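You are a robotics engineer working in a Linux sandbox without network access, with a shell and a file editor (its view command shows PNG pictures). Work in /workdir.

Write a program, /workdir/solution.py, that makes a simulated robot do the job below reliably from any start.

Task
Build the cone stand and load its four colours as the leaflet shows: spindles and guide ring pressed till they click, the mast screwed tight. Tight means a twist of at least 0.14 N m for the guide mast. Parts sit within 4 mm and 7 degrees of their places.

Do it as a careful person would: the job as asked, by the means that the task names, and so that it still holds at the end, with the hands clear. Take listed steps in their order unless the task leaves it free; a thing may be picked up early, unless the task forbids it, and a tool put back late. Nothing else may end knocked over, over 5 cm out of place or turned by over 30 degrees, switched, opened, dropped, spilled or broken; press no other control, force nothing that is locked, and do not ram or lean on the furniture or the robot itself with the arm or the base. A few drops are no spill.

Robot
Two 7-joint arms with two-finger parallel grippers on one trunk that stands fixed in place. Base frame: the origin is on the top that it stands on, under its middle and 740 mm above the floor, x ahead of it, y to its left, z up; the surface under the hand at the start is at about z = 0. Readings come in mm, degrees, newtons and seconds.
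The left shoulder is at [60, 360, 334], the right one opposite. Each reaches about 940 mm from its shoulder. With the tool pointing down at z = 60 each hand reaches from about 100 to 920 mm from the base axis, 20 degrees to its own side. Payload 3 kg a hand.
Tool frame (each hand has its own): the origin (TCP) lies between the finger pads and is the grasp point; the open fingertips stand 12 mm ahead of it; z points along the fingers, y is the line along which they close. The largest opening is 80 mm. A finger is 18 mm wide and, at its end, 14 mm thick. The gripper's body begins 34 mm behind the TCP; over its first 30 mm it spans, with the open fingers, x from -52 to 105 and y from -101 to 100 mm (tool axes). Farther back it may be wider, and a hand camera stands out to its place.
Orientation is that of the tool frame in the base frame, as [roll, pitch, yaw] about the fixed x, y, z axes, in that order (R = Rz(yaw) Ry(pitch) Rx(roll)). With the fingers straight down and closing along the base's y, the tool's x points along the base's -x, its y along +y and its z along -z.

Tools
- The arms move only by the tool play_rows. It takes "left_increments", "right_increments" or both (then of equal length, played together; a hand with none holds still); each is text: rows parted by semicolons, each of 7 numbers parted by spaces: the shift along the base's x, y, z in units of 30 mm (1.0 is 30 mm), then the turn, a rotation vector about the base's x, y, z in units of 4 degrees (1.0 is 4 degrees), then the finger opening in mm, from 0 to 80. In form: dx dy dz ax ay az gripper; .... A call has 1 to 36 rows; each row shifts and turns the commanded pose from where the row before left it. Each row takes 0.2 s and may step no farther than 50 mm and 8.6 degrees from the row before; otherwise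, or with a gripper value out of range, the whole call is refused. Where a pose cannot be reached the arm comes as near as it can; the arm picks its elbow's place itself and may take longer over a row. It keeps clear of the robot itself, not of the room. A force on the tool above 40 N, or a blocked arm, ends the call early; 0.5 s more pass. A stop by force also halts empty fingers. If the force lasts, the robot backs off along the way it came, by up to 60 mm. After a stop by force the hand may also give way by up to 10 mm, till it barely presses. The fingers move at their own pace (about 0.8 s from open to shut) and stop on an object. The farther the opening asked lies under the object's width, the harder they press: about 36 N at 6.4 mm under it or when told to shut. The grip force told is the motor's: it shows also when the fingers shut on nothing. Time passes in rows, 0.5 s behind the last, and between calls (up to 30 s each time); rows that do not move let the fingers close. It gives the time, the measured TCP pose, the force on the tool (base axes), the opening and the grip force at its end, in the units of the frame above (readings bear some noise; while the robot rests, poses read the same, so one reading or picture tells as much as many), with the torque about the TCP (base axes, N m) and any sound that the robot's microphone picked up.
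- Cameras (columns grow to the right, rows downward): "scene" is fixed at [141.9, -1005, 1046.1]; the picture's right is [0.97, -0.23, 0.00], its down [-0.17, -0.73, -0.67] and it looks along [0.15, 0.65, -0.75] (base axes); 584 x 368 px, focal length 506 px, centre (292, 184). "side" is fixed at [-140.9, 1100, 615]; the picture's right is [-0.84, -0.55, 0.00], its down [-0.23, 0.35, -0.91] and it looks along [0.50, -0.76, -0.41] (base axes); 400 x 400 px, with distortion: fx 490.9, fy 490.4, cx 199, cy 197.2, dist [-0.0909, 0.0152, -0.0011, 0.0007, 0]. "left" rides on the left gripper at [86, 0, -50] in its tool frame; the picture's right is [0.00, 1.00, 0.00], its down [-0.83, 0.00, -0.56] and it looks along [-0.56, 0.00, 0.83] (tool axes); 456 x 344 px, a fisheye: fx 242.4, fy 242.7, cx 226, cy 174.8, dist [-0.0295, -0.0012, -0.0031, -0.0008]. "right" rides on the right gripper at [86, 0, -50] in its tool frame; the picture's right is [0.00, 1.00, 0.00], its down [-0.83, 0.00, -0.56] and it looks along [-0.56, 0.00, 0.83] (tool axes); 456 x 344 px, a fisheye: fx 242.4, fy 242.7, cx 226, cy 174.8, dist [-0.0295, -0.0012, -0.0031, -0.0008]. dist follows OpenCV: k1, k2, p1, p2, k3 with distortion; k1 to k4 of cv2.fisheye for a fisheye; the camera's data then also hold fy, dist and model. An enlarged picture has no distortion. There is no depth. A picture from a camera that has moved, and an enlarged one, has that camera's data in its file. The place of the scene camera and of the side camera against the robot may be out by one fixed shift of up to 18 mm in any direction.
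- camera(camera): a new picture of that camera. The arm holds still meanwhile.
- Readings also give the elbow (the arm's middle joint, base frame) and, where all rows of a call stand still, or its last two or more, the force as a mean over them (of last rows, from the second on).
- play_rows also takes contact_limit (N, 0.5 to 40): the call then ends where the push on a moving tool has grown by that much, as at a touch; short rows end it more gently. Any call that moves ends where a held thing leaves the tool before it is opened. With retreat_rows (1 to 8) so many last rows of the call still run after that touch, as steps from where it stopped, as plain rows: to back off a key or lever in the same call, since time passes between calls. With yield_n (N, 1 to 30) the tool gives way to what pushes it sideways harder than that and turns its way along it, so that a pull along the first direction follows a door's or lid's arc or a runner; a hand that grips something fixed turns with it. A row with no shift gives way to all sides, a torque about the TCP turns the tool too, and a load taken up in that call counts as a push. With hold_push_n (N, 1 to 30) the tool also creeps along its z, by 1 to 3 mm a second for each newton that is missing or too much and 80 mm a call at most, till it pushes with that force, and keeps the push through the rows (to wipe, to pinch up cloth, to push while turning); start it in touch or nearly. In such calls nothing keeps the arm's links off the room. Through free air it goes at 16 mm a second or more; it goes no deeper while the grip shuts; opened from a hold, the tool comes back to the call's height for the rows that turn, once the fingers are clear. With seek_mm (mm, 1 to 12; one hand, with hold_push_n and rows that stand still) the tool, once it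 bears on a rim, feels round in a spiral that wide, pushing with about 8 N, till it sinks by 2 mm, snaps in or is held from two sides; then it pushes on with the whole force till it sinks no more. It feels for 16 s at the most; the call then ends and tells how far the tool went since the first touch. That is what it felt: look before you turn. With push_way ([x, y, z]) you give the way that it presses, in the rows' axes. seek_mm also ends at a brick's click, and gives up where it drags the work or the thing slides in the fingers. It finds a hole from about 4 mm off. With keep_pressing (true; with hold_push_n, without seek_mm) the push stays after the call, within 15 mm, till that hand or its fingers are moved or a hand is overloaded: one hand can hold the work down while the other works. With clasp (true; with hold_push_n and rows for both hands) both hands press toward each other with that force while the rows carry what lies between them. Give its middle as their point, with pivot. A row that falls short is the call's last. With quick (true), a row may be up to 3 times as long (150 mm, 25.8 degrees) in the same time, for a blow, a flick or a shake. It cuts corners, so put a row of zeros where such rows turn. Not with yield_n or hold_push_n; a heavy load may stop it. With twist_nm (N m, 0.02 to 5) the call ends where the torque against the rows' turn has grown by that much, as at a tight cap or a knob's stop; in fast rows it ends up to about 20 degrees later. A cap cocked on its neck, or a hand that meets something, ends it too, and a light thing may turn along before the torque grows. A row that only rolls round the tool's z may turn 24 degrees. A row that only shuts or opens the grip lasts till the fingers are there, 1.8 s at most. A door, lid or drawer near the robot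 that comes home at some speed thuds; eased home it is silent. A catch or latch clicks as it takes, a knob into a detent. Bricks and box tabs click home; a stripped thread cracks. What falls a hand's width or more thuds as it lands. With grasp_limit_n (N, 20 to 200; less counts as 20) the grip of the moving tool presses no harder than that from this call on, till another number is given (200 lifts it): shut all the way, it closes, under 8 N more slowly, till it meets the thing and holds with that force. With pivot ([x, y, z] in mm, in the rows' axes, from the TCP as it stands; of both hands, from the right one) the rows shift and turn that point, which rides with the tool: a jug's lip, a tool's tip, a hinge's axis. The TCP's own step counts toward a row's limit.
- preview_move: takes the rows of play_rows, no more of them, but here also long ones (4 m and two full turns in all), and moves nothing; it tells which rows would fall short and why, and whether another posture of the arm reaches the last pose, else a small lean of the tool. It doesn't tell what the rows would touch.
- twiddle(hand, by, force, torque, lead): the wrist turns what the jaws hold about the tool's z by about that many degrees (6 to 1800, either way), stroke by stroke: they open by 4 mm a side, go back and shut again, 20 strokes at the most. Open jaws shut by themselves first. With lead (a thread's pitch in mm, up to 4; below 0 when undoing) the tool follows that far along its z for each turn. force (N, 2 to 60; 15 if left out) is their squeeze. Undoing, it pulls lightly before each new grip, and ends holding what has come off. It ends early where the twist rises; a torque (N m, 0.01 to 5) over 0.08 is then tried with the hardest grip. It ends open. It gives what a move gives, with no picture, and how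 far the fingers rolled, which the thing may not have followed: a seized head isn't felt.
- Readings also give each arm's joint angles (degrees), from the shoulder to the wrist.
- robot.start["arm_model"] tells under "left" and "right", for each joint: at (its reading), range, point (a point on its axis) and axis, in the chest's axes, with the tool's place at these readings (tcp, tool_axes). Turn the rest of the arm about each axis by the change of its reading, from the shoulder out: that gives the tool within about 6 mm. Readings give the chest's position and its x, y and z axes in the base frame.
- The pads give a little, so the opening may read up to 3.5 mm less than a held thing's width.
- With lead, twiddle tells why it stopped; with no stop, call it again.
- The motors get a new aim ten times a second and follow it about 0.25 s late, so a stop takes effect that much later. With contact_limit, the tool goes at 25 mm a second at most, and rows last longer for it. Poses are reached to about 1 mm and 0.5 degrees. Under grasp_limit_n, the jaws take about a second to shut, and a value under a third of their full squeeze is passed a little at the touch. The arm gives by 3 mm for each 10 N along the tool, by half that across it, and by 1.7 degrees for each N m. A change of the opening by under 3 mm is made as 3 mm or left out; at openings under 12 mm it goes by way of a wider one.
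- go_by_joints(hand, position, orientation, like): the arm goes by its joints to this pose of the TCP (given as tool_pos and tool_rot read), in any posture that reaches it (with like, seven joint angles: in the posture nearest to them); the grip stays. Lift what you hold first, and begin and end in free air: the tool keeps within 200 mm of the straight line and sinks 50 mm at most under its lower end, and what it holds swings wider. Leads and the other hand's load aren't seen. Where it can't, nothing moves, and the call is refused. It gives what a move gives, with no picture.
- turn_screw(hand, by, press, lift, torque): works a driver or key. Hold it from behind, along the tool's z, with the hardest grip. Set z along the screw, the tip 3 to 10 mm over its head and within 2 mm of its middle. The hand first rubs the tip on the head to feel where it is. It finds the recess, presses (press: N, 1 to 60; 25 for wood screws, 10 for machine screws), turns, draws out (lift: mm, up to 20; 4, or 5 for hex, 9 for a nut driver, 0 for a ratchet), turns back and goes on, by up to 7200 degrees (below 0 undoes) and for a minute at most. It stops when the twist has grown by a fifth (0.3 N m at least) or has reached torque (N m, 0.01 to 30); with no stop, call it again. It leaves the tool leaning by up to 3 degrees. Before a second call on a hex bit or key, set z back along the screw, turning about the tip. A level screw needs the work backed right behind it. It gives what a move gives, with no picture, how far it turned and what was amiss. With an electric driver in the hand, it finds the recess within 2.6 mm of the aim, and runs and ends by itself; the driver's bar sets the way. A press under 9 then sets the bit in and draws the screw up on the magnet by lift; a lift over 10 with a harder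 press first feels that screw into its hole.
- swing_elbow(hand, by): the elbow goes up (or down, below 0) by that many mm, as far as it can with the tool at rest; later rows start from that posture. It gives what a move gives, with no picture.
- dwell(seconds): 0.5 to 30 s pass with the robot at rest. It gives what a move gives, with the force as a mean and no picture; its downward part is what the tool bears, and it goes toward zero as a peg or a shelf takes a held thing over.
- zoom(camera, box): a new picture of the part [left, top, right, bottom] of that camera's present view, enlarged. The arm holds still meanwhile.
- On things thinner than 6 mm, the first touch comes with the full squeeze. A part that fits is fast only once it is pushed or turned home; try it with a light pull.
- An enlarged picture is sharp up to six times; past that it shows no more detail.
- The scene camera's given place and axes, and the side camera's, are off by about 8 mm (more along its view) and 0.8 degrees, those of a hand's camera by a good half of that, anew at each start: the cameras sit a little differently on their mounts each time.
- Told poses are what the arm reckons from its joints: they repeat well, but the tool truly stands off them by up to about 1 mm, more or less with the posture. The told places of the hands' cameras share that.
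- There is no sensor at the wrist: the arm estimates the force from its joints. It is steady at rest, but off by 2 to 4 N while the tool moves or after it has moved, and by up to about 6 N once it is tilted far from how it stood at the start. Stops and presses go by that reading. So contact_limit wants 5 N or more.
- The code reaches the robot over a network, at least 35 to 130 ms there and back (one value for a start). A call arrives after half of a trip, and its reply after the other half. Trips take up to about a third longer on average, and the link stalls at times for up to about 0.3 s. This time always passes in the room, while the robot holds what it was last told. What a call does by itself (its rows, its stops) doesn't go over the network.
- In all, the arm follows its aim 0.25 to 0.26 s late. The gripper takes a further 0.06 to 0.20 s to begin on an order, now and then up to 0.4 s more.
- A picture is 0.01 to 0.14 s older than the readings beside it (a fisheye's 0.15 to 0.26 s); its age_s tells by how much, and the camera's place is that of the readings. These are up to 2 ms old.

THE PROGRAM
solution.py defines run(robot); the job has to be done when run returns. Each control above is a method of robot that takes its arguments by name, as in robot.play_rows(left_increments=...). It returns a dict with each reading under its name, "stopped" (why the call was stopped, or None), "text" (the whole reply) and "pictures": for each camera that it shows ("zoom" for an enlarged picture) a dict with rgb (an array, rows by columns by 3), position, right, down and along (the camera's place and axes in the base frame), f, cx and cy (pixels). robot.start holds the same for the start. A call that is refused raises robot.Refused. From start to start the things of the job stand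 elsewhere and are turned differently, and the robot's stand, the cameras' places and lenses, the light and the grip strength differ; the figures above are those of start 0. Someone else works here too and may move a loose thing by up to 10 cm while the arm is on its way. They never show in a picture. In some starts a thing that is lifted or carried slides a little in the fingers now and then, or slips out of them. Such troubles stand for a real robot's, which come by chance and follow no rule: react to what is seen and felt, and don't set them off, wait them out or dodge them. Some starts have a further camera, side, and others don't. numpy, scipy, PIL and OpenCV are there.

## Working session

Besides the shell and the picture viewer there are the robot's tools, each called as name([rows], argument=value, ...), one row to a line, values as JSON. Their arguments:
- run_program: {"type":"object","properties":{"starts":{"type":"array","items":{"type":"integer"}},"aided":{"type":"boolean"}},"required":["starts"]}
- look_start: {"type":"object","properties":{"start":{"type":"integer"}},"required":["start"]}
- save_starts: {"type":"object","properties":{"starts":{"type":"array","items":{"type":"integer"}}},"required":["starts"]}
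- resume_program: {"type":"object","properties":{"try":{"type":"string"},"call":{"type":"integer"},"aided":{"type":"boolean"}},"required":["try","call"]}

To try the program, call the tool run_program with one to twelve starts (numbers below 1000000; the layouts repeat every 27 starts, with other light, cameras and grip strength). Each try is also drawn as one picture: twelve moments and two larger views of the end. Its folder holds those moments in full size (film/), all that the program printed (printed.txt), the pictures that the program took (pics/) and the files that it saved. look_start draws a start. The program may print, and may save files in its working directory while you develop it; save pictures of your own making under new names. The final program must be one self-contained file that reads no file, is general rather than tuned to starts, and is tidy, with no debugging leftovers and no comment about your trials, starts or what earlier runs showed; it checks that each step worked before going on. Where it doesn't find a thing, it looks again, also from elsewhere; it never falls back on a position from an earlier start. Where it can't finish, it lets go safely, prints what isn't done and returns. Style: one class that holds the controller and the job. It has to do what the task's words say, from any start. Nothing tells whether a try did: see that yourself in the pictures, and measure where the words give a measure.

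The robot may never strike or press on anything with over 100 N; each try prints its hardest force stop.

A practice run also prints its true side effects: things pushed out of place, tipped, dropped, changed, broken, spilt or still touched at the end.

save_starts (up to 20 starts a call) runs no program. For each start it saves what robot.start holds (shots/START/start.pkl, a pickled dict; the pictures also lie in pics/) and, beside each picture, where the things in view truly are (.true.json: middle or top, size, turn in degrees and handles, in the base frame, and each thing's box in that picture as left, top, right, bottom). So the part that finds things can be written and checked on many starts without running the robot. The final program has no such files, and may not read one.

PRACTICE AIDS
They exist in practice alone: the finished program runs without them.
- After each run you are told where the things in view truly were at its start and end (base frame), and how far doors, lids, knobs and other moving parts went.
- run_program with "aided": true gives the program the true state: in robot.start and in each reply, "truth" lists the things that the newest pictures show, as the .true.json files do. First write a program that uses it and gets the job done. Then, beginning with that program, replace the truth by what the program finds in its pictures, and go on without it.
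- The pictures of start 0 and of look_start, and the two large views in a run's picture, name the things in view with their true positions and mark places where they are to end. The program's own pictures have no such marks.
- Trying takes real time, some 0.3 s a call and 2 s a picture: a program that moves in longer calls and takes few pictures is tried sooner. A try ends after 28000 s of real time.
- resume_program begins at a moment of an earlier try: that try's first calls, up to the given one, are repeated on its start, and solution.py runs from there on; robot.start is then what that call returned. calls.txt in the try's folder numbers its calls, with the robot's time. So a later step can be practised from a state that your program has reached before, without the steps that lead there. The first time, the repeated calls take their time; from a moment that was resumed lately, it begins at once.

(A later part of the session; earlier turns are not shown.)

```bash
cd /workdir; cat src/60_job.py
```

```text
    # ------------------------------------------------------------------ taking parts up

    def holder(self, thing):
        return next((hand for hand in HANDS if self.arms[hand].held and self.arms[hand].held.thing is thing), None)

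    def held_foot(self, hand):
        return self.carried(self.arms[hand].held, *self.measured(hand))[0]

    def fit_spokes(self, view, ring):
        """The way of one of the ring's spokes, from its eight eyes, and how well they fit."""
        frame = self.frame_along(ring.axis)
        eyes = np.vstack([self.circle(self.yawed(angle) @ [EYE_CIRCLE, 0, EYE_TOP], radius, 12)
                          for angle in range(0, 360, 45) for radius in (2, 5)])
        edges = np.c_[ring.foot + eyes[:, :3] @ frame.T, eyes[:, 3:] @ frame.T]
        _, turned, score = self.match([(view, edges[self.in_sight(view, edges[:, :3])])], ring.foot,
                                      [*self.level_freedoms(1.5), [0, 0, 0, *(24 * ring.axis)]])
        return turned @ frame[:, 0], score

    def look_closely(self, hand, thing):
        """Measures a part that the hand hovers over."""
        part = PARTS[thing.kind]
        middle = self.middle(thing.kind, thing.foot, thing.axis)
        view = self.look(hand, middle, part["frame"])
        tilt = self.tilt(thing.axis)
        freedoms = self.level_freedoms(12, 8 * (tilt > 30)) + self.tips(thing.axis, 6) * (0 < tilt <= 30)
        foot, axis, score = self.recognise([view], thing, thing.foot, thing.axis, freedoms)
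        if score < 0.9 * part["sure"]:
            self.forget(thing, middle)
            raise self.Trouble("the %s is not where it was" % thing.name)
        thing.foot, thing.axis = foot, axis
        if thing.kind == "ring":
            thing.spoke, score = self.fit_spokes(view, thing)
            if score < 0.4:
                raise self.Trouble("the ring's spokes are not clear")

    def make_push(self, thing, push):
        """Sets the fingertips to a part, feeling for the hole if one is to hook a pad, and draws them along."""
        hand, pose, hooks = push.hand, push.pose, push.opening == HOOK_OPENING
        way, expected = self.way_out(hand, thing, pose), thing.foot
        thing.pushed_at.append(push.point)
        thing.tried.append((hand, pose))
        self.park(self.other(hand), thing.foot)
        self.arms[hand].opening = push.opening
        self.travel(hand, pose + PUSH_HOVER * way)
        if hooks:
            self.look_closely(hand, thing)
            pose = pose + [*(thing.foot - expected), 0, 0]
        for aside in HOOK_DABS if hooks else (0,):
            self.descend(hand, pose + [*(aside * self.axes(pose)[:, 1]), 0, 0], 6, way)
            left = self.pose(hand)[2] - pose[2]
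            if left < 2.5:
                break
        if left < 8:
            self.nudge(hand, -np.clip(left - 1, 0, 2.5) * UP)
            self.glide(hand, self.pose(hand) + push.stroke, contact_limit=15)
            thing.foot = thing.foot + push.stroke[:3]
        self.glide(hand, self.pose(hand) + PUSH_HOVER * self.way_out(hand, thing, self.pose(hand)), speed=15.0)

    def push_free(self, thing):
        """Gets a fallen part out of a tight spot with the fingertips, if it can. It is then looked for anew."""
        fallen = thing.place is None and (self.tilt(thing.axis) > 60 or not PARTS[thing.kind]["lying"])
        push = self.choose_push(thing) if fallen else None
        if push is not None:
            self.make_push(thing, push)
        self.forget(thing, self.middle(thing.kind, thing.foot, thing.axis))

    def approach(self, thing):
        """Brings a hand over a part, following it if it has been moved. Returns the grip and its pose."""
        for _ in range(4):
            grip, expected = self.choose_grip(thing), thing.foot
            if grip is None:
                if thing.hemmed_in:
                    self.push_free(thing)
                thing.hemmed_in = True
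                raise self.Trouble("no hand could get at the %s" % thing.name)
            hand, opening = grip.hand, grip.opening
            thing.tried.append((hand, grip.over))
            self.park(self.other(hand), thing.foot)
            self.arms[hand].opening = opening
            self.travel(hand, grip.over)
            self.refresh(self.look(hand))
            if self.apart(thing.foot, expected) < 14:
                self.look_closely(hand, thing)
                pose = self.grip_pose(thing, grip)
                way_down = [pose + share * (grip.over[2] - pose[2]) * grip.way for share in (1, 0.5, 0.2, 0)]
                if self.sweep(hand, way_down, self.joints(hand), self.surroundings(hand, [thing]), opening)[0] > 0:
                    return grip, pose
        raise self.Trouble("no hand got over the %s" % thing.name)

    def descend(self, hand, pose, contact_limit, way=STRAIGHT_UP):
        """Gets in line over a pose and goes down to it, or till the hand touches."""
        self.leg(hand, pose + max(self.pose(hand)[2] - pose[2] - 5, 10) * way)
        self.glide(hand, pose, contact_limit=contact_limit)

    def doubt(self, thing, reason):
        """Gives up a grip. A fallen part is measured anew before the next one."""
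        if self.tilt(thing.axis):
            self.forget(thing, self.middle(thing.kind, thing.foot, thing.axis))
        raise self.Trouble(reason)

    def grasp(self, thing):
        """Closes a hand on a part where it is. Returns the grip."""
        grip, pose = self.approach(thing)
        hand, part = grip.hand, PARTS[thing.kind]
        self.descend(hand, pose, 12, grip.way)
        if not self.arrived(hand, pose):
            self.doubt(thing, "the %s hand met something on its way down to the %s" % (hand, thing.name))
        self.set_opening(hand, part["squeeze"])
        self.call("dwell", seconds=0.7)
        if thing.kind != "pad" and abs(self.state[hand + "_width"] + 1 - 2 * self.radius(thing.kind, grip.along)) > 6:
            self.set_opening(hand, grip.opening)
            self.doubt(thing, "the fingers missed the %s" % thing.name)
        self.arms[hand].held = self.holding(thing, grip.along, *self.measured(hand))
        self.forget(thing, pose[:3])
        return grip

    def lose(self, hand):
        """Notes that the part has left the hand."""
        arm = self.arms[hand]
        thing, arm.held = arm.held.thing, None
        self.forget(thing, self.measured(hand)[0])
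        raise self.Trouble("the %s slipped out of the %s hand" % (thing.name, hand))

    def check_grip(self, hand):
        """Makes sure that the fingers still have their part: by their opening or, for the soft pad, by sight."""
        held = self.arms[hand].held
        if held is not None and held.thing.kind == "pad":
            self.check_hold(hand)
        elif held is not None and self.call("dwell", seconds=1.0)[hand + "_width"] < 4:
            self.lose(hand)

    def check_hold(self, hand):
        """Looks at how the part lies in the fingers now."""
        held = self.arms[hand].held
        thing, (foot, axis) = held.thing, self.carried(held, *self.measured(hand))
        view = self.look(hand, self.middle(thing.kind, foot, axis), PARTS[thing.kind]["frame"] + 12)
        if view.opening < 4:
            self.lose(hand)
        place, axes = view.tool
        closing, pinch = axes[:, 1], place + axes @ PINCH
        aside = [*(2 * closing), 0, 0, 0]
        foot, axis, _ = self.fit_part([view], thing, foot, axis, [aside, [0, 0, 30, 0, 0, 0]], reluctance=0.06)
        slides = [[*(8 * axis), 0, 0, 0], [*(5 * np.cross(closing, axis)), 0, 0, 0], [0, 0, 0, *(16 * closing)], aside]
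        foot, axis, score = self.fit_part([view], thing, foot, axis, slides, pinch, reluctance=0.06)
        if thing.kind == "pad" and self.state[hand + "_grasp_force"] < PAD_GRIP:
            if score < 0.45 or (pinch - self.middle("pad", foot, axis))[2] > 14:
                self.lose(hand)
        if score < 0.4:
            if thing.kind != "pad":
                self.check_grip(hand)
            raise self.Trouble("it is not clear how the %s lies in the fingers" % thing.name)
        held.foot, held.axis = (foot - place) @ axes, axis @ axes

    # ------------------------------------------------------------------ putting parts down

    def present(self, hand, to_seat=True):
        """Brings the held part over a place and measures both. Returns the place and the heading."""
        arm, held = self.arms[hand], self.arms[hand].held
        for _ in range(4):
            placing = self.choose_placing(hand, to_seat)
            if placing is None:
                self.travel(hand, self.home(hand, -arm.side * self.bearing(self.pose(hand)[:3] - arm.foot)))
                continue
            place, heading, over = placing
            held.thing.tried.append((hand, over))
            self.travel(hand, over)
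            self.refresh(self.look(hand))
            self.check_hold(hand)
            now = self.place_poses(held, place, heading)[0]
            if self.suits(held, place) and self.apart(now, over) < 10 and abs(now[4] - over[4]) < 6:
                return place, heading
        raise self.Trouble("the %s could not be brought over its place" % held.thing.name)

    def sight_pin(self, hand, place):
        """Measures a held pin's tip and its hole in one picture, if the camera can take in both. Returns the hole."""
        held, hole = self.arms[hand].held, self.at(place, place.entry)
        foot, axis = self.carried(held, *self.measured(hand))
        view = self.look(hand, (foot + hole) / 2 + 8 * UP, 26)
        if not self.in_sight(view, hole):
            return hole
        (tool, axes), freedoms = view.tool, self.level_freedoms(3)
        if self.pose(hand)[4] < FACE_ON_LEAN:
            freedoms = [[*(3 * axes[:, 1]), 0, 0, 0], [0, 0, 0, *(16 * axes[:, 1])]]
        foot, axis, score = self.fit_part([view], held.thing, foot, axis, freedoms, foot + (tool - foot) @ axis * axis,
                                          least_shown=0.15, reluctance=0.15)
        if score < 0.3:
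            raise self.Trouble("the %s's tip is not clear" % held.thing.name)
        held.foot, held.axis = (foot - tool) @ axes, axis @ axes
        seen, score = self.fit_hole(view, hole, 4)
        return seen if score > GOOD_FIT else hole

    def nudge(self, hand, shift, count=1, **options):
        return self.rows(hand, [(np.asarray(shift, float) / count, np.zeros(3))] * count, **options)

    def lower(self, hand, place, heading, foot):
        """Lowers the held part straight down till its foot is at a point or it touches. Returns what is left."""
        self.descend(hand, self.held_pose(self.arms[hand].held, place, heading, foot), 10)
        return self.held_foot(hand)[2] - foot[2]

    def touch_off(self, hand, place, heading):
        """Learns how low a held pin hangs by setting it down beside its hole, where it does not hide that."""
        held, spheres = self.arms[hand].held, self.standing()
        turns = (0, 50, -50, 180) if self.pose(hand)[4] > 0 else (90, -90)
        points = [self.at(place, place.entry) - self.yawed(heading + turn) @ [12, 0, 0] for turn in turns]
        beside = max(points, key=lambda point: min(
            10, self.hand_gap(self.held_pose(held, place, heading, point), spheres, self.state[hand + "_width"])))
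        if self.lower(hand, place, heading, beside + 8 * UP) < 2:
            self.nudge(hand, -19 * UP, 12, contact_limit=7)
        error = self.held_foot(hand)[2] - beside[2]
        if not -9 < error < 14:
            raise self.Trouble("the %s did not touch down where it should" % held.thing.name)
        held.foot = held.foot - error * UP @ self.measured(hand)[1]
        self.nudge(hand, 4 * UP)

    def dabs(self, pose):
        """Offsets at which to feel for a hole. The more a hand leans, the less sure its camera is along its heading."""
        grid = DAB_STEP * np.array([(x + y % 2 / 2, 0.87 * y, 0) for x in range(-8, 9) for y in range(-4, 5)])
        order = np.argsort(np.linalg.norm(grid / [1 + (pose[4] / 32) ** 2, 1, 1], axis=1))
        return grid[order[:DAB_COUNT]] @ self.yawed(pose[3]).T

    def enter_hole(self, hand, place, heading):
        """Sets a pin's tip into its hole, dabbing round the point where that is seen if need be."""
        if not FACE_ON_LEAN <= self.pose(hand)[4] <= END_ON_LEAN:
            self.touch_off(hand, place, heading)
        hole, name = self.sight_pin(hand, place), self.arms[hand].held.thing.name
        if self.lower(hand, place, heading, hole + 3 * UP) > 2:
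            raise self.Trouble("the %s touched down early" % name)
        for offset in self.dabs(self.pose(hand)):
            for _ in range(2):
                miss = (hole + offset - self.held_foot(hand)) * [1, 1, 0]
                if np.linalg.norm(miss) > 0.6:
                    self.nudge(hand, miss)
            self.nudge(hand, (hole - self.held_foot(hand) - 4.5 * UP) * UP, 7, contact_limit=6)
            if self.held_foot(hand)[2] < hole[2] - 2.5:
                return
            self.nudge(hand, 3 * UP)
        raise self.Trouble("the %s did not find its hole" % name)

    def set_down(self, hand, place, heading):
        """Sets the held part into its hole, over its pin or onto the table."""
        held = self.arms[hand].held
        if held.thing.kind in PIN_IN_BLOCK and place.slab != "table":
            self.enter_hole(hand, place, heading)
            self.nudge(hand, (max(place.home + 1, place.entry - 8) - self.held_foot(hand)[2]) * UP, 5, contact_limit=6)
        elif held.thing.kind == "ring" and place.slab != "table":
            self.lower(hand, place, heading, self.at(place, place.entry - 4))
        else:
            last = self.place_poses(held, place, heading)[1]
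            if self.lower(hand, place, heading, self.carried(held, last[:3], self.axes(last))[0] - UP) > 13:
                raise self.Trouble("the %s did not go down to its place" % held.thing.name)

    def press_home(self, hand):
        """Pushes the held part down till it clicks."""
        thing = self.arms[hand].held.thing
        seeking = dict(seek_mm=4) if thing.kind == "ring" else {}
        for force in (22, 30, 30):
            text = self.rest(hand, 8, hold_push_n=force, push_way=[0, 0, -1], **seeking)["text"]
            thing.fast = any(sound in text.partition("heard")[2] for sound in ("snap", "click"))
            if thing.fast:
                return
        if self.held_foot(hand)[2] > thing.goal.entry - 5:
            raise self.Trouble("the %s did not go onto its seat" % thing.name)

    def tighten(self, hand):
        """Screws the held mast in till the twist tells that it is tight; the fingers end open."""
        arm, mast = self.arms[hand], self.arms[hand].held.thing
        knob = mast.goal.home + PARTS["mast"]["grips"][0] + PINCH[2] + 2
        for turn in (360, 1800, 1800, 1800):
            reply = self.call("twiddle", hand=hand, by=turn, force=15, lead=MAST_PITCH, torque=MAST_TWIST)
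            arm.aim, arm.opening = self.measured(hand), reply[hand + "_width"]
            mast.fast = "rose to the torque" in reply["text"]
            if mast.fast:
                return
            if abs(knob - arm.aim[0][2]) > 3:
                self.nudge(hand, (knob - arm.aim[0][2]) * UP, 4, contact_limit=8)

    def let_go(self, hand, place):
        """Opens the fingers round a part that is in its place and lifts the hand off it."""
        arm = self.arms[hand]
        thing, (foot, axis) = arm.held.thing, self.carried(arm.held, *self.measured(hand))
        arm.held = None
        if place.slab == "table":
            thing.foot, thing.axis = np.array([*foot[:2], place.home]), axis if place.tilt else UP
        else:
            self.put(thing, place)
        self.set_opening(hand, PARTS[thing.kind]["opening"])
        pose = self.pose(hand)
        self.leg(hand, self.raised(pose, max(self.hover_height(thing, pose), 135) - pose[2]), speed=15.0)

    def check_seat(self, hand, thing):
        """Looks whether a part is on its seat and home."""
        seat = thing.goal
        view = self.look(hand, self.middle(thing.kind, thing.foot, UP), PARTS[thing.kind]["frame"] + 8)
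        foot, _, score = self.fit_part([view], thing, self.at(seat, seat.home + 3), UP, self.level_freedoms(3, lift=12),
                                       reluctance=0.04)
        if score < 0.4:
            self.forget(thing, foot)
            raise self.Trouble("the %s is not on its seat" % thing.name)
        home = foot[2] < seat.home + 3
        thing.done = {"mast": home and thing.fast, "pad": True, "cone": home}.get(thing.kind, home or thing.fast)
        if not thing.done:
            thing.foot[2] = max(foot[2], seat.home)
            raise self.Trouble("the %s is not home" % thing.name)

    # ------------------------------------------------------------------ the job

    def advance(self, thing):
        """Takes a part from wherever it is onto its seat, or else to a place from which that can be done."""
        hand, place = self.holder(thing), None
        if hand is None:
            if thing.foot is None:
                self.search(thing)
                if thing.place is thing.goal and thing.kind in ("pad", "cone"):
                    return self.check_seat(next(hand for hand in HANDS if self.arms[hand].facing is None), thing)
            start, grip = thing.place, self.grasp(thing)
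            hand = grip.hand
            if start is thing.goal and thing.kind != "cone":
                place = start
            else:
                rise = 45 + (0 if start is None else start.entry - start.home)
                self.leg(hand, self.pose(hand) + rise * grip.way, speed=14.0)
        if place is None:
            self.check_hold(hand)
            place, heading = self.present(hand)
            self.set_down(hand, place, heading)
        final = place is thing.goal and self.finishes(self.arms[hand].held)
        if final and thing.kind == "mast":
            self.tighten(hand)
        elif final and thing.kind in ("spindle", "ring"):
            self.press_home(hand)
        self.let_go(hand, place)
        if final:
            self.check_seat(hand, thing)

    def back_off(self):
        """Lifts the working hand, with whatever it holds, clear of the work."""
        for hand in HANDS:
            arm, pose = self.arms[hand], self.pose(hand)
            low = pose[2] if arm.held is None else min(pose[2], self.held_foot(hand)[2])
            if arm.facing is None and low < 200:
                with contextlib.suppress(self.Trouble):
                    self.glide(hand, self.raised(pose, max(CARRY_FLOOR - low, 0) + 20), contact_limit=20)
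            elif arm.facing is None:
                self.straighten(hand)

    def persist(self, step, *arguments, until=lambda: True):
        """Does a step till it has worked, backing off each time that it fails."""
        for _ in range(MAX_ATTEMPTS):
            try:
                step(*arguments)
                if until():
                    return
            except self.Trouble as trouble:
                print("Trying again:", trouble)
                self.back_off()
        raise self.Stuck("too many attempts at one step")

    def assign_seats(self):
        """Gives each part its seat on the plate, the cones as the leaflet shows."""
        for kind, part in PARTS.items():
            things = [thing for thing in self.things if thing.kind == kind]
            if kind == "cone":
                things.sort(key=lambda cone: self.colour_plan.index(cone.tint))
            for thing, point in zip(things, CORNERS if len(things) > 1 else [(0.0, 0.0)]):
                thing.goal = self.new_place("plate", point, part["entry"], part["home"])

    def next_part(self):
        """The part whose turn it is. Of one kind: a part under way, then the far seats, at last what was hemmed in."""
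        return min((thing for thing in self.things if not thing.done), key=lambda thing: (
            list(PARTS).index(thing.kind), thing.foot is not None, thing.hemmed_in, *np.negative(thing.goal.point)))

    def build(self):
        """Finds everything, then fits the mast, the spindles, the pads, the cones and the ring, in that order."""
        self.persist(self.survey)
        self.assign_seats()
        for hand in reversed(HANDS):
            self.persist(self.calibrate, hand)
        self.review()
        for thing in self.things:
            if thing.foot is None:
                self.persist(self.search, thing)
        for count in range(len(self.things)):
            self.persist(lambda: self.advance(self.next_part()),
                         until=lambda: sum(thing.done for thing in self.things) > count)

    def clear_hand(self, hand):
        """Puts down what a hand may still hold and takes it away from the work."""
        arm = self.arms[hand]
        if arm.held is not None:
            with contextlib.suppress(self.Trouble):
                place, heading = self.present(hand, to_seat=False)
                self.set_down(hand, place, heading)
                self.let_go(hand, place)
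        if arm.held is not None:
            pose = self.pose(hand)
            self.glide(hand, self.raised(pose, 14 - pose[2]), contact_limit=8)
            arm.held = None
            self.set_opening(hand, 80)
        if arm.facing is None:
            self.withdraw(hand)

    def run(self):
        try:
            self.build()
        except self.Stuck as reason:
            print("Stopping:", reason)
        for hand in HANDS:
            with contextlib.suppress(self.Trouble):
                self.clear_hand(hand)
        undone = [thing.name for thing in self.things if not thing.done]
        print("Not done: " + ", ".join(undone) if undone else "The cone stand is built and loaded.")


def run(robot):
    ConeStand(robot).run()
```

```bash
cd /workdir; cat src/40_find.py
```

```text
    # ------------------------------------------------------------------ the plate, the block and the leaflet

    def empty_holes(self, name):
        taken = [thing.place.point for thing in self.things if thing.place is not None and thing.place.slab == name]
        return [hole for hole in SLABS[name]["holes"] if hole not in taken]

    def slot(self, kind, hole):
        """The place of a pin in a hole of the block."""
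        return self.new_place("block", hole, SLABS["block"]["top"], PIN_IN_BLOCK[kind])

    def put(self, thing, place):
        """Notes that a part rests in this place."""
        thing.place, thing.foot, thing.axis = place, self.at(place, place.home), UP

    def move_slab(self, name, slab):
        """Notes where a slab lies, and with it the parts on it."""
        self.slabs[name] = slab
        for thing in self.things:
            if thing.place is not None and thing.place.slab == name:
                thing.foot = self.at(thing.place, thing.foot[2])

    def measure_slab(self, view, name):
        """Refines a slab's place from its top edges, its holes and the pins that stand in it."""
        slab = self.slabs[name]
        groups = [self.shown(view, self.slab_edges(name, slab))]
        for thing in self.things:
            if thing.kind in PIN_IN_BLOCK and thing.place is not None and thing.place.slab == name:
                edges = self.part_edges(thing.kind, thing.foot, UP, view.eye)
                groups.append(self.shown(view, edges[edges[:, 2] >= SLABS[name]["top"]], [thing]))
        shift, turn, score = self.match([(view, np.vstack(groups))], self.on(slab, (0, 0), 0),
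                                        self.level_freedoms(7, 2.5))
        if score > GOOD_FIT:
            self.move_slab(name, slab + [*shift[:2], self.bearing(turn[:, 0])])

    def face_plate(self, view, slab):
        """The plate turned so that its yellow label is at its front, or None if that is not clear."""
        label, top = [(-87, y) for y in range(-32, 33, 4)], SLABS["plate"]["top"]
        turned = [np.array([*slab[:2], self.wrap(slab[2] + turn)]) for turn in (0, 90, 180, 270)]
        yellow = [self.tint_at(view, "yellow", np.array([self.on(one, point, top) for point in label]))
                  for one in turned]
        return turned[int(np.argmax(yellow))] if max(yellow) > 0.15 and sorted(yellow)[2] < max(yellow) / 2 else None

    def find_slab(self, views, name):
        """Looks for the plate or the block: all over the table, or round where it was."""
        shape, before, best = SLABS[name], self.slabs[name], (GOOD_FIT, None)
        tint, period, reach = ("teal", 90, (25, 12)) if name == "plate" else ("brown", 180, (18, 6))
        for view in views:
            for spot in self.spots([view], tint, [shape["top"]], shape["half"], range(0, period, 6), 2):
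                slab, score = self.fit_slab(view, name, spot[:3], *reach)
                if before is not None:
                    slab[2] = before[2] + self.wrap(slab[2] - before[2], period)
                elif name == "plate":
                    slab = self.face_plate(view, slab)
                plausible = slab is not None and (before is None or self.apart(slab, before) < MOVED_AT_MOST)
                if plausible and score > best[0]:
                    best = (score, slab)
        if best[1] is not None:
            self.move_slab(name, best[1])
        return best[1] is not None

    def sort_pins(self, views):
        """Tells which hole of the block holds the mast; the spindles stand in the others."""
        mast, *spindles = [thing for thing in self.things if thing.kind in PIN_IN_BLOCK]

        def score(hole):
            self.put(mast, self.slot("mast", hole))
            return sum(self.fit_part([view], mast, mast.foot, UP, self.level_freedoms(8), seen_above=110)[2]
                       for view in views)

        first = max(SLABS["block"]["holes"], key=score)
        holes = sorted(SLABS["block"]["holes"], key=lambda hole: self.apart(hole, first))
        for pin, hole in zip([mast, *spindles], holes):
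            self.put(pin, self.slot(pin.kind, hole))

    def fit_panel(self, view, sheet, shift, turn):
        """The leaflet's place from the dark square of its view from above."""
        corners = PANEL_MIDDLE + PANEL_HALF * np.array([[1, 1], [-1, 1], [-1, -1], [1, -1], [1, 1]])
        points = [self.on_sheet(sheet, *corner) for corner in corners]
        edges = np.vstack([self.line(start, end, 20) for start, end in zip(points, points[1:])])
        pivot, seen = self.on_sheet(sheet, *PANEL_MIDDLE), self.in_sight(view, edges[:, :3])
        moved, turned, score = self.match([(view, edges[seen])], pivot, self.level_freedoms(shift, turn))
        origin = pivot + moved + turned @ (self.on_sheet(sheet, 0, 0) - pivot)
        return np.array([*origin[:2], sheet[2] + self.bearing(turned[:, 0])]), score * min(1.0, seen.mean() / 0.7)

    def read_panel(self, view, sheet):
        """The colour at each corner of the plate as the panel shows it, or None if it is not clear."""
        ring = np.vstack([self.circle(np.zeros(3), radius, 16)[:, :2] for radius in (6.5, 8, 9.5)])
        shares = np.array([[self.tint_at(view, colour, np.array([
            self.on_sheet(sheet, *point) for point in PANEL_MIDDLE + PANEL_SCALE * np.array([-y, x]) + ring]))
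            for colour in COLOURS] for x, y in CORNERS])
        order = shares.argmax(1)
        clear = len(set(order)) == len(COLOURS) and np.all(shares.max(1) > 0.04 + 2 * np.sort(shares, axis=1)[:, -2])
        front = np.array([self.on_sheet(sheet, *(PANEL_MIDDLE + [x, 3.5 - PANEL_HALF])) for x in range(-14, 15, 2)])
        return [COLOURS[index] for index in order] if clear and self.tint_at(view, "yellow", front) > 0.1 else None

    def read_leaflet(self, view):
        """Finds the leaflet in a view that the hand still has, and reads the cones' places off it."""
        middle, plate, guesses = self.on_sheet(np.zeros(3), *PANEL_MIDDLE), self.slabs["plate"], []
        for spot in self.spots([view], "teal", [middle[2]], (PANEL_HALF, PANEL_HALF), range(-40, 41, 10), 12):
            if plate is None or self.apart(spot, plate) > 130:
                origin = spot[:2] - (self.yawed(spot[2]) @ middle)[:2]
                guesses.append(self.fit_panel(view, np.array([*origin, spot[2]]), 16, 25))
        for sheet, score in sorted(guesses, key=lambda guess: -guess[1])[:2]:
            if score > GOOD_FIT:
                close = self.look(view.hand, self.on_sheet(sheet, *PANEL_MIDDLE), 75)
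                sheet, score = self.fit_panel(close, sheet, 6, 8)
                colours = self.read_panel(close, sheet) if score > GOOD_FIT else None
                if colours:
                    self.slabs["sheet"], self.colour_plan = sheet, colours
                    return

    # ------------------------------------------------------------------ finding the parts

    def coloured(self, view, thing, foot, axis):
        """How well a part in this place would show its colour, from 0 to 1."""
        frame = self.frame_along(axis)
        toward = self.unit(((view.eye - foot) @ frame) * [1, 1, 0])
        skin = np.vstack([self.circle(height * UP, radius, 16)[:, :3] for radius, height in PARTS[thing.kind]["skin"]])
        near_side = self.unit(skin * [1, 1, 0]) @ toward > 0.3
        return self.tint_at(view, thing.tint, foot + skin[near_side] @ frame.T)

    def recognise(self, views, thing, foot, axis, freedoms):
        """Fits a part near a guess; the score counts only if the colour is right as well."""
        foot, axis, score = self.fit_part(views, thing, foot, axis, freedoms, self.middle(thing.kind, foot, axis))
        return foot, axis, score * min(1.0, np.mean([self.coloured(view, thing, foot, axis) for view in views]) / 0.15)

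    def candidates(self, views, thing, heights, count):
        """The points at these heights, clear of the robot, where the views may show a part."""
        patch, bases = PARTS[thing.kind]["patch"], [(np.zeros(3), 62)] + [(arm.foot, 85) for arm in self.arms.values()]
        if thing.kind == "pad":
            spots = self.rim_spots(views, heights, count)
        else:
            yaws = (0,) if np.isscalar(patch) else range(0, 180, 15)
            spots = self.spots(views, thing.tint, heights, patch, yaws, count)
        return [spot[[0, 1, 3]] for spot in spots if all(self.apart(spot, base) > radius for base, radius in bases)]

    def sightings(self, views, thing):
        """The places (score, foot) where all these views show a part like this one standing on the table."""
        part, found = PARTS[thing.kind], []
        height = np.mean(part["skin"], axis=0)[1]
        for spot in self.candidates(views, thing, [height], 6 if thing.kind == "pad" else 3):
            foot, _, score = self.recognise(views, thing, np.array([*spot[:2], 0]), UP,
                                            self.level_freedoms(25 if thing.kind == "cone" else 12))
            slant = min(self.apart(foot, view.eye) / view.eye[2] for view in views)
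            if (score > part["sure"] and slant < (1.1 if thing.kind == "pad" else 1.5)
                    and not self.ground(self.circle(foot, 18, 8)[:, :3])):
                found.append((score - 0.1 * slant, foot))
        return found

    def find_standing(self, groups, things):
        """Looks in groups of views for these parts standing on the table; those that are not seen keep their places."""
        seen, missing = {}, list(things)
        for thing in sorted(things, key=lambda thing: thing.kind == "pad"):
            if thing.name not in seen:
                seen[thing.name] = [sighting for views in groups for sighting in self.sightings(views, thing)]
            taken = [other.foot for other in self.things if other.foot is not None and not self.among(other, missing)]
            for _, foot in sorted(seen[thing.name], key=lambda sighting: -sighting[0]):
                if (all(self.apart(foot, place) > 40 for place in taken)
                        and (thing.foot is None or self.apart(foot, thing.foot) < MOVED_AT_MOST)):
                    thing.foot, thing.axis = foot, UP
                    missing = [other for other in missing if other is not thing]
                    break
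        return not missing

    def lowest(self, kind, foot, axis, margin=2.0):
        """The least height of a part over the table or a slab; a pin's tip does not count, as it may be in a hole."""
        circles = PARTS[kind]["outline"] + [(HOOP_RADIUS, HOOP_HEIGHT)] * (kind == "ring")
        downhill = self.unit(axis[2] * axis - UP)
        points = np.array([foot + height * axis + radius * downhill for radius, height in circles
                           if radius > HOLE_RADIUS])
        return (points[:, 2] - self.slab_tops(points, margin)).min()

    def attitudes(self, views, thing, point):
        """The ways (foot, axis, score) in which a part may rest if its colour shows near this point, the best first."""
        part, ways = PARTS[thing.kind], []
        height = np.mean(part["skin"], axis=0)[1]
        shifts = np.array(list(itertools.product((-10, -5, 0, 5, 10), (-10, -5, 0, 5, 10), (-14, -7, 0, 7, 14))), float)
        for tilt in np.radians(part["tilts"]):
            for bearing in np.linspace(0, 360, int(np.sin(tilt) * (14 + height / 2.2)) + 1, endpoint=False):
                axis = self.yawed(bearing) @ [np.sin(tilt), 0, np.cos(tilt)]
                feet = point - height * axis + shifts
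                feet = feet[feet[:, 2] + self.lowest(thing.kind, np.zeros(3), axis) > -5]
                scores = np.zeros(len(feet))
                for view in views if len(feet) else ():
                    edges = self.part_edges(thing.kind, np.zeros(3), axis, view.eye - feet.mean(0))[::2]
                    blur = 1.5 * view.lens["f"] / np.linalg.norm(point - view.eye)
                    scores += self.edge_strength(view, feet[:, None] + edges[:, :3], edges[:, 3:], blur).mean(1)
                    scores += 0.2 * self.coloured(view, thing, feet[scores.argmax()], axis)
                ways += [(feet[scores.argmax()], axis, scores.max())] if len(feet) else []
        return sorted(ways, key=lambda way: -way[2])

    def tips(self, axis, turn):
        """The freedoms of a part to tip any way."""
        return np.c_[np.zeros((2, 3)), turn * self.frame_along(axis).T[:2]].tolist()

    def fit_freely(self, views, thing, guesses):
        """Recognises a part, free to shift and to tip, from each of these guesses; the best fit comes first."""
        fits = []
        for foot, axis, *_ in guesses:
            for shift, turn in ((6, 10), (2, 4)):
                foot, axis, score = self.recognise(views, thing, foot, axis,
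                                                   self.level_freedoms(shift, lift=shift) + self.tips(axis, turn))
            fits.append((foot, axis, score))
        return sorted(fits, key=lambda fit: -fit[2])

    def rests(self, kind, foot, axis):
        """Whether a part could lie so: on something, and not in it."""
        propped = self.gap(self.placed(kind, foot, axis), self.part_spheres()) < 6
        return self.lowest(kind, foot, axis, margin=-4.0) > -4 and (propped or self.lowest(kind, foot, axis) < 15)

    def find_fallen(self, hand, thing, point):
        """Looks from two sides for a part that lies in any attitude near a point, then more closely to measure it."""
        part = PARTS[thing.kind]
        views = self.look_round(hand, point, max(part["frame"], np.mean(part["skin"], axis=0)[1]) + 28)
        if len(views) < 2:
            return False
        in_place = [(self.at(place, place.home + 2), UP) for place in self.free_places(thing)
                    if self.apart(point, self.at(place, 0)) < 30]
        fits = self.fit_freely(views, thing, self.attitudes(views, thing, point)[:6] + in_place)
        if not fits or fits[0][2] < part["sure"]:
            return False
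        closer = self.look_round(hand, self.middle(thing.kind, *fits[0][:2]), part["frame"] + 5)
        for foot, axis, score in self.fit_freely(closer, thing, fits[:4] + in_place) if len(closer) == 2 else fits:
            if score > part["sure"] + 0.05 and self.rests(thing.kind, foot, axis):
                grounded = np.array([*foot[:2], self.ground(foot[None])])
                stands = self.tilt(axis) < 6 and abs(foot[2] - grounded[2]) < 3
                thing.foot, thing.axis = (grounded, UP) if stands else (foot, axis)
                self.settle(thing)
                return True
        return False

    def free_places(self, thing):
        """The free seats of parts like this one and, for a pin, the empty holes of the block."""
        seats = [other.goal for other in self.things if other.name == thing.name and other.place is not other.goal]
        return seats + [self.slot(thing.kind, hole) for hole in self.empty_holes("block") if thing.kind in PIN_IN_BLOCK]

    def settle(self, thing):
        """Notes it if a part that was found stands in such a free place; like parts may trade their seats."""
        for place in self.free_places(thing):
            if (self.tilt(thing.axis) < 15 and thing.foot[2] < place.entry - 1
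                    and self.apart(thing.foot, self.at(place, 0)) < 6):
                for other in self.things:
                    if other.goal is place:
                        other.goal, thing.goal = thing.goal, place
                self.put(thing, place)

    def look_round(self, hand, point, radius=None):
        """Views down on a point from two sides, as far as the hand can get there; with a radius, enlarged."""
        arm, views = self.arms[hand], []
        outward, spheres = self.bearing(point - arm.foot), self.surroundings(hand)
        arm.opening = 80.0
        for aside in (-75, 75):
            for height, lean in itertools.product((200, 250, 300, 350), (25, 10, 0, 38)):
                place = point + self.yawed(outward) @ [4 * lean - 60, aside, 0]
                pose = np.array([*place[:2], height + 30 * (radius is None), outward + 180, lean])
                if self.sweep(hand, [pose], None, spheres, arm.opening)[0] > 20:
                    with contextlib.suppress(self.Trouble):
                        self.travel(hand, pose)
                        views.append(self.look(hand, None if radius is None else point, radius))
                    break
        return views

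    def search(self, thing):
        """Looks for a part whose place is not known: first round where it was lost, then over the whole table."""
        first = [] if thing.lost_at is None else [thing.lost_at[:2]] * 2
        stations = sorted(SEARCH_STATIONS, key=lambda station: self.apart(station, (first or SEARCH_STATIONS)[0]))
        inspected = []
        for number, station in enumerate(first + stations):
            point = np.array([*station, 0.0])
            hand = min(HANDS, key=lambda hand: abs(self.apart(point, self.arms[hand].foot) - 430)
                       + (self.arms[hand].facing is not None) * (-120 if number == 1 else 120))
            self.park(self.other(hand), point)
            views = self.look_round(hand, point)
            if views and thing.kind not in PIN_IN_BLOCK and self.find_standing([views], [thing]):
                return
            for view in views:
                self.blot_known(view, thing.tint)
            for spot in self.candidates(views, thing, FALLEN_HEIGHTS, 8)[:3] if len(views) == 2 else ():
                if not any(used == hand and np.linalg.norm(spot - old) < 15 for used, old in inspected):
                    inspected.append((hand, spot))
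                    if self.find_fallen(hand, thing, spot):
                        return
        raise self.Stuck("the %s was not found" % thing.name)

    def forget(self, thing, point):
        thing.foot, thing.place, thing.lost_at = None, None, point

    def refresh(self, view):
        """Checks that what lies round the hand is where it was, and finds it anew if not."""
        here = view.tool[0]
        for name in SLABS:
            slab = self.slabs[name]
            if self.apart(slab, here) < 190:
                seen, score = self.fit_slab(view, name, slab, 14, 6)
                if score < GOOD_FIT:
                    self.find_slab([view], name)
                elif self.apart(seen, slab) > 5 or abs(seen[2] - slab[2]) > 2:
                    self.move_slab(name, seen)
                if self.apart(self.slabs[name], here) < 125:
                    self.measure_slab(view, name)
        self.find_standing([[view]], [
            thing for thing in self.things
            if thing.foot is not None and thing.place is None and thing.kind not in PIN_IN_BLOCK
            and self.tilt(thing.axis) == 0 and self.apart(thing.foot, here) < (170 if thing.kind == "pad" else 260)
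            and self.recognise([view], thing, thing.foot, UP, self.level_freedoms(10))[2] < PARTS[thing.kind]["sure"]])

    # ------------------------------------------------------------------ survey and calibration

    def take_stock(self, views):
        """Takes in whatever of the job is not yet known."""
        if self.slabs["plate"] is None:
            self.find_slab(views, "plate")
        if self.slabs["block"] is None and self.find_slab(views, "block"):
            self.sort_pins(views)
        for view in views:
            if self.colour_plan is None:
                self.read_leaflet(view)
        self.find_standing([[view] for view in views],
                           [thing for thing in self.things if thing.foot is None and thing.kind not in PIN_IN_BLOCK])

    def survey(self):
        """Looks over the table with both hands, and from further places while anything is missing."""
        for hand in HANDS:
            x, y = self.pose(hand)[:2]
            self.leg(hand, np.array([min(x, 440), y, 360, 180, 0]))
        for x, aside, z, lean in SURVEY_STATIONS:
            for hand in HANDS:
                self.leg(hand, np.array([x, -aside * self.arms[hand].side, z, 180, lean], float), swing=True)
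            self.overviews += [self.look(hand) for hand in HANDS]
            self.take_stock(self.overviews[-2:])
            missing = [name for name, slab in self.slabs.items() if slab is None]
            if not missing and all(thing.foot is not None for thing in self.things):
                return
        if missing:
            raise self.Trouble("the %s was not found" % " or the ".join(missing))

    def review(self):
        """Goes over the survey's views again, now that the cameras are calibrated."""
        for view in self.overviews:
            view.eye, view.axes = self.camera_place(view, self.arms[view.hand].camera_error)
        for thing in self.things:
            self.forget(thing, thing.foot)
        self.find_slab(self.overviews, "block")
        self.sort_pins(self.overviews)
        self.take_stock(self.overviews)

    def sight_holes(self, hand, roll, lean):
        """A view of the plate with the wrist so turned, and the pixels of the holes that show in it."""
        arm, top = self.arms[hand], SLABS["plate"]["top"]
        middle, spheres = self.on(self.slabs["plate"], (0, 0), top), self.surroundings(hand)
        heading = self.bearing(middle - arm.foot) + 180 - arm.side * roll
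        for height in (130, 160, 190, 220, 250):
            pose = np.array([*middle[:2], height, heading, lean])
            if self.sweep(hand, [pose], None, spheres, arm.opening)[0] > 25:
                break
        else:
            return None, []
        self.travel(hand, pose)
        view = self.look(hand, middle, 105)
        return view, self.hole_pixels(view)

    def hole_pixels(self, view):
        """The plate's holes that show clearly, each with its pixel. The camera may be nearer or farther than told."""
        plate, top = self.slabs["plate"], SLABS["plate"]["top"]
        middle, edges = self.on(plate, (0, 0), top), self.shown(view, self.slab_edges("plate", plate))
        along_view = [*(26 * self.unit(middle - view.eye)), 0, 0, 0]
        shift, turn, _ = self.match([(view, edges)], middle, [*self.level_freedoms(22, 4), along_view])
        fits = [(hole, *self.fit_hole(view, middle + shift + turn @ (self.on(plate, hole, top) - middle), 6))
                for hole in SLABS["plate"]["holes"]]
        return [(hole, self.project(view, point)) for hole, point, score in fits if score > 0.8]

    def calibrate(self, hand):
        """Finds how the hand's camera truly sits, from the plate's holes seen with the wrist turned several ways.

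        The unknowns are the camera's error, the plate's place and, for each view, how far the arm is off.
        """
        def misses(values):
            rows = [0.04 * values[:3], 0.4 * values[3:6], 0.25 * values[9:]]
            for (view, holes), offset in zip(sighted, values[9:].reshape(-1, 3)):
                view.eye, view.axes = self.camera_place(view, values[:6])
                for hole, pixel in holes:
                    point = self.on(values[6:9], hole, SLABS["plate"]["top"]) + offset
                    rows.append((self.project(view, point) - pixel) * np.linalg.norm(point - view.eye) / view.lens["f"])
            return np.concatenate(rows)

        self.park(self.other(hand), self.on(self.slabs["plate"], (0, 0), 0))
        sighted = [self.sight_holes(hand, roll, lean) for roll, lean in CALIBRATION_TURNS]
        sighted = [(view, holes) for view, holes in sighted if holes]
        if sum(len(holes) for _, holes in sighted) >= 14:
            guess = np.r_[np.zeros(6), self.slabs["plate"], np.zeros(3 * len(sighted))]
            fit = least_squares(misses, guess, loss="soft_l1", f_scale=0.4)
            if np.percentile(np.abs(fit.fun), 85) < 0.8 and np.abs(fit.x[9:]).max() < 5:
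                self.arms[hand].camera_error = fit.x[:6]
                return self.move_slab("plate", fit.x[6:9])
        self.travel(hand, np.array([*self.slabs["plate"][:2], 300, self.pose(hand)[3], 20]))
        self.find_slab([self.look(hand)], "plate")
        raise self.Trouble("the %s camera could not be calibrated" % hand)
```

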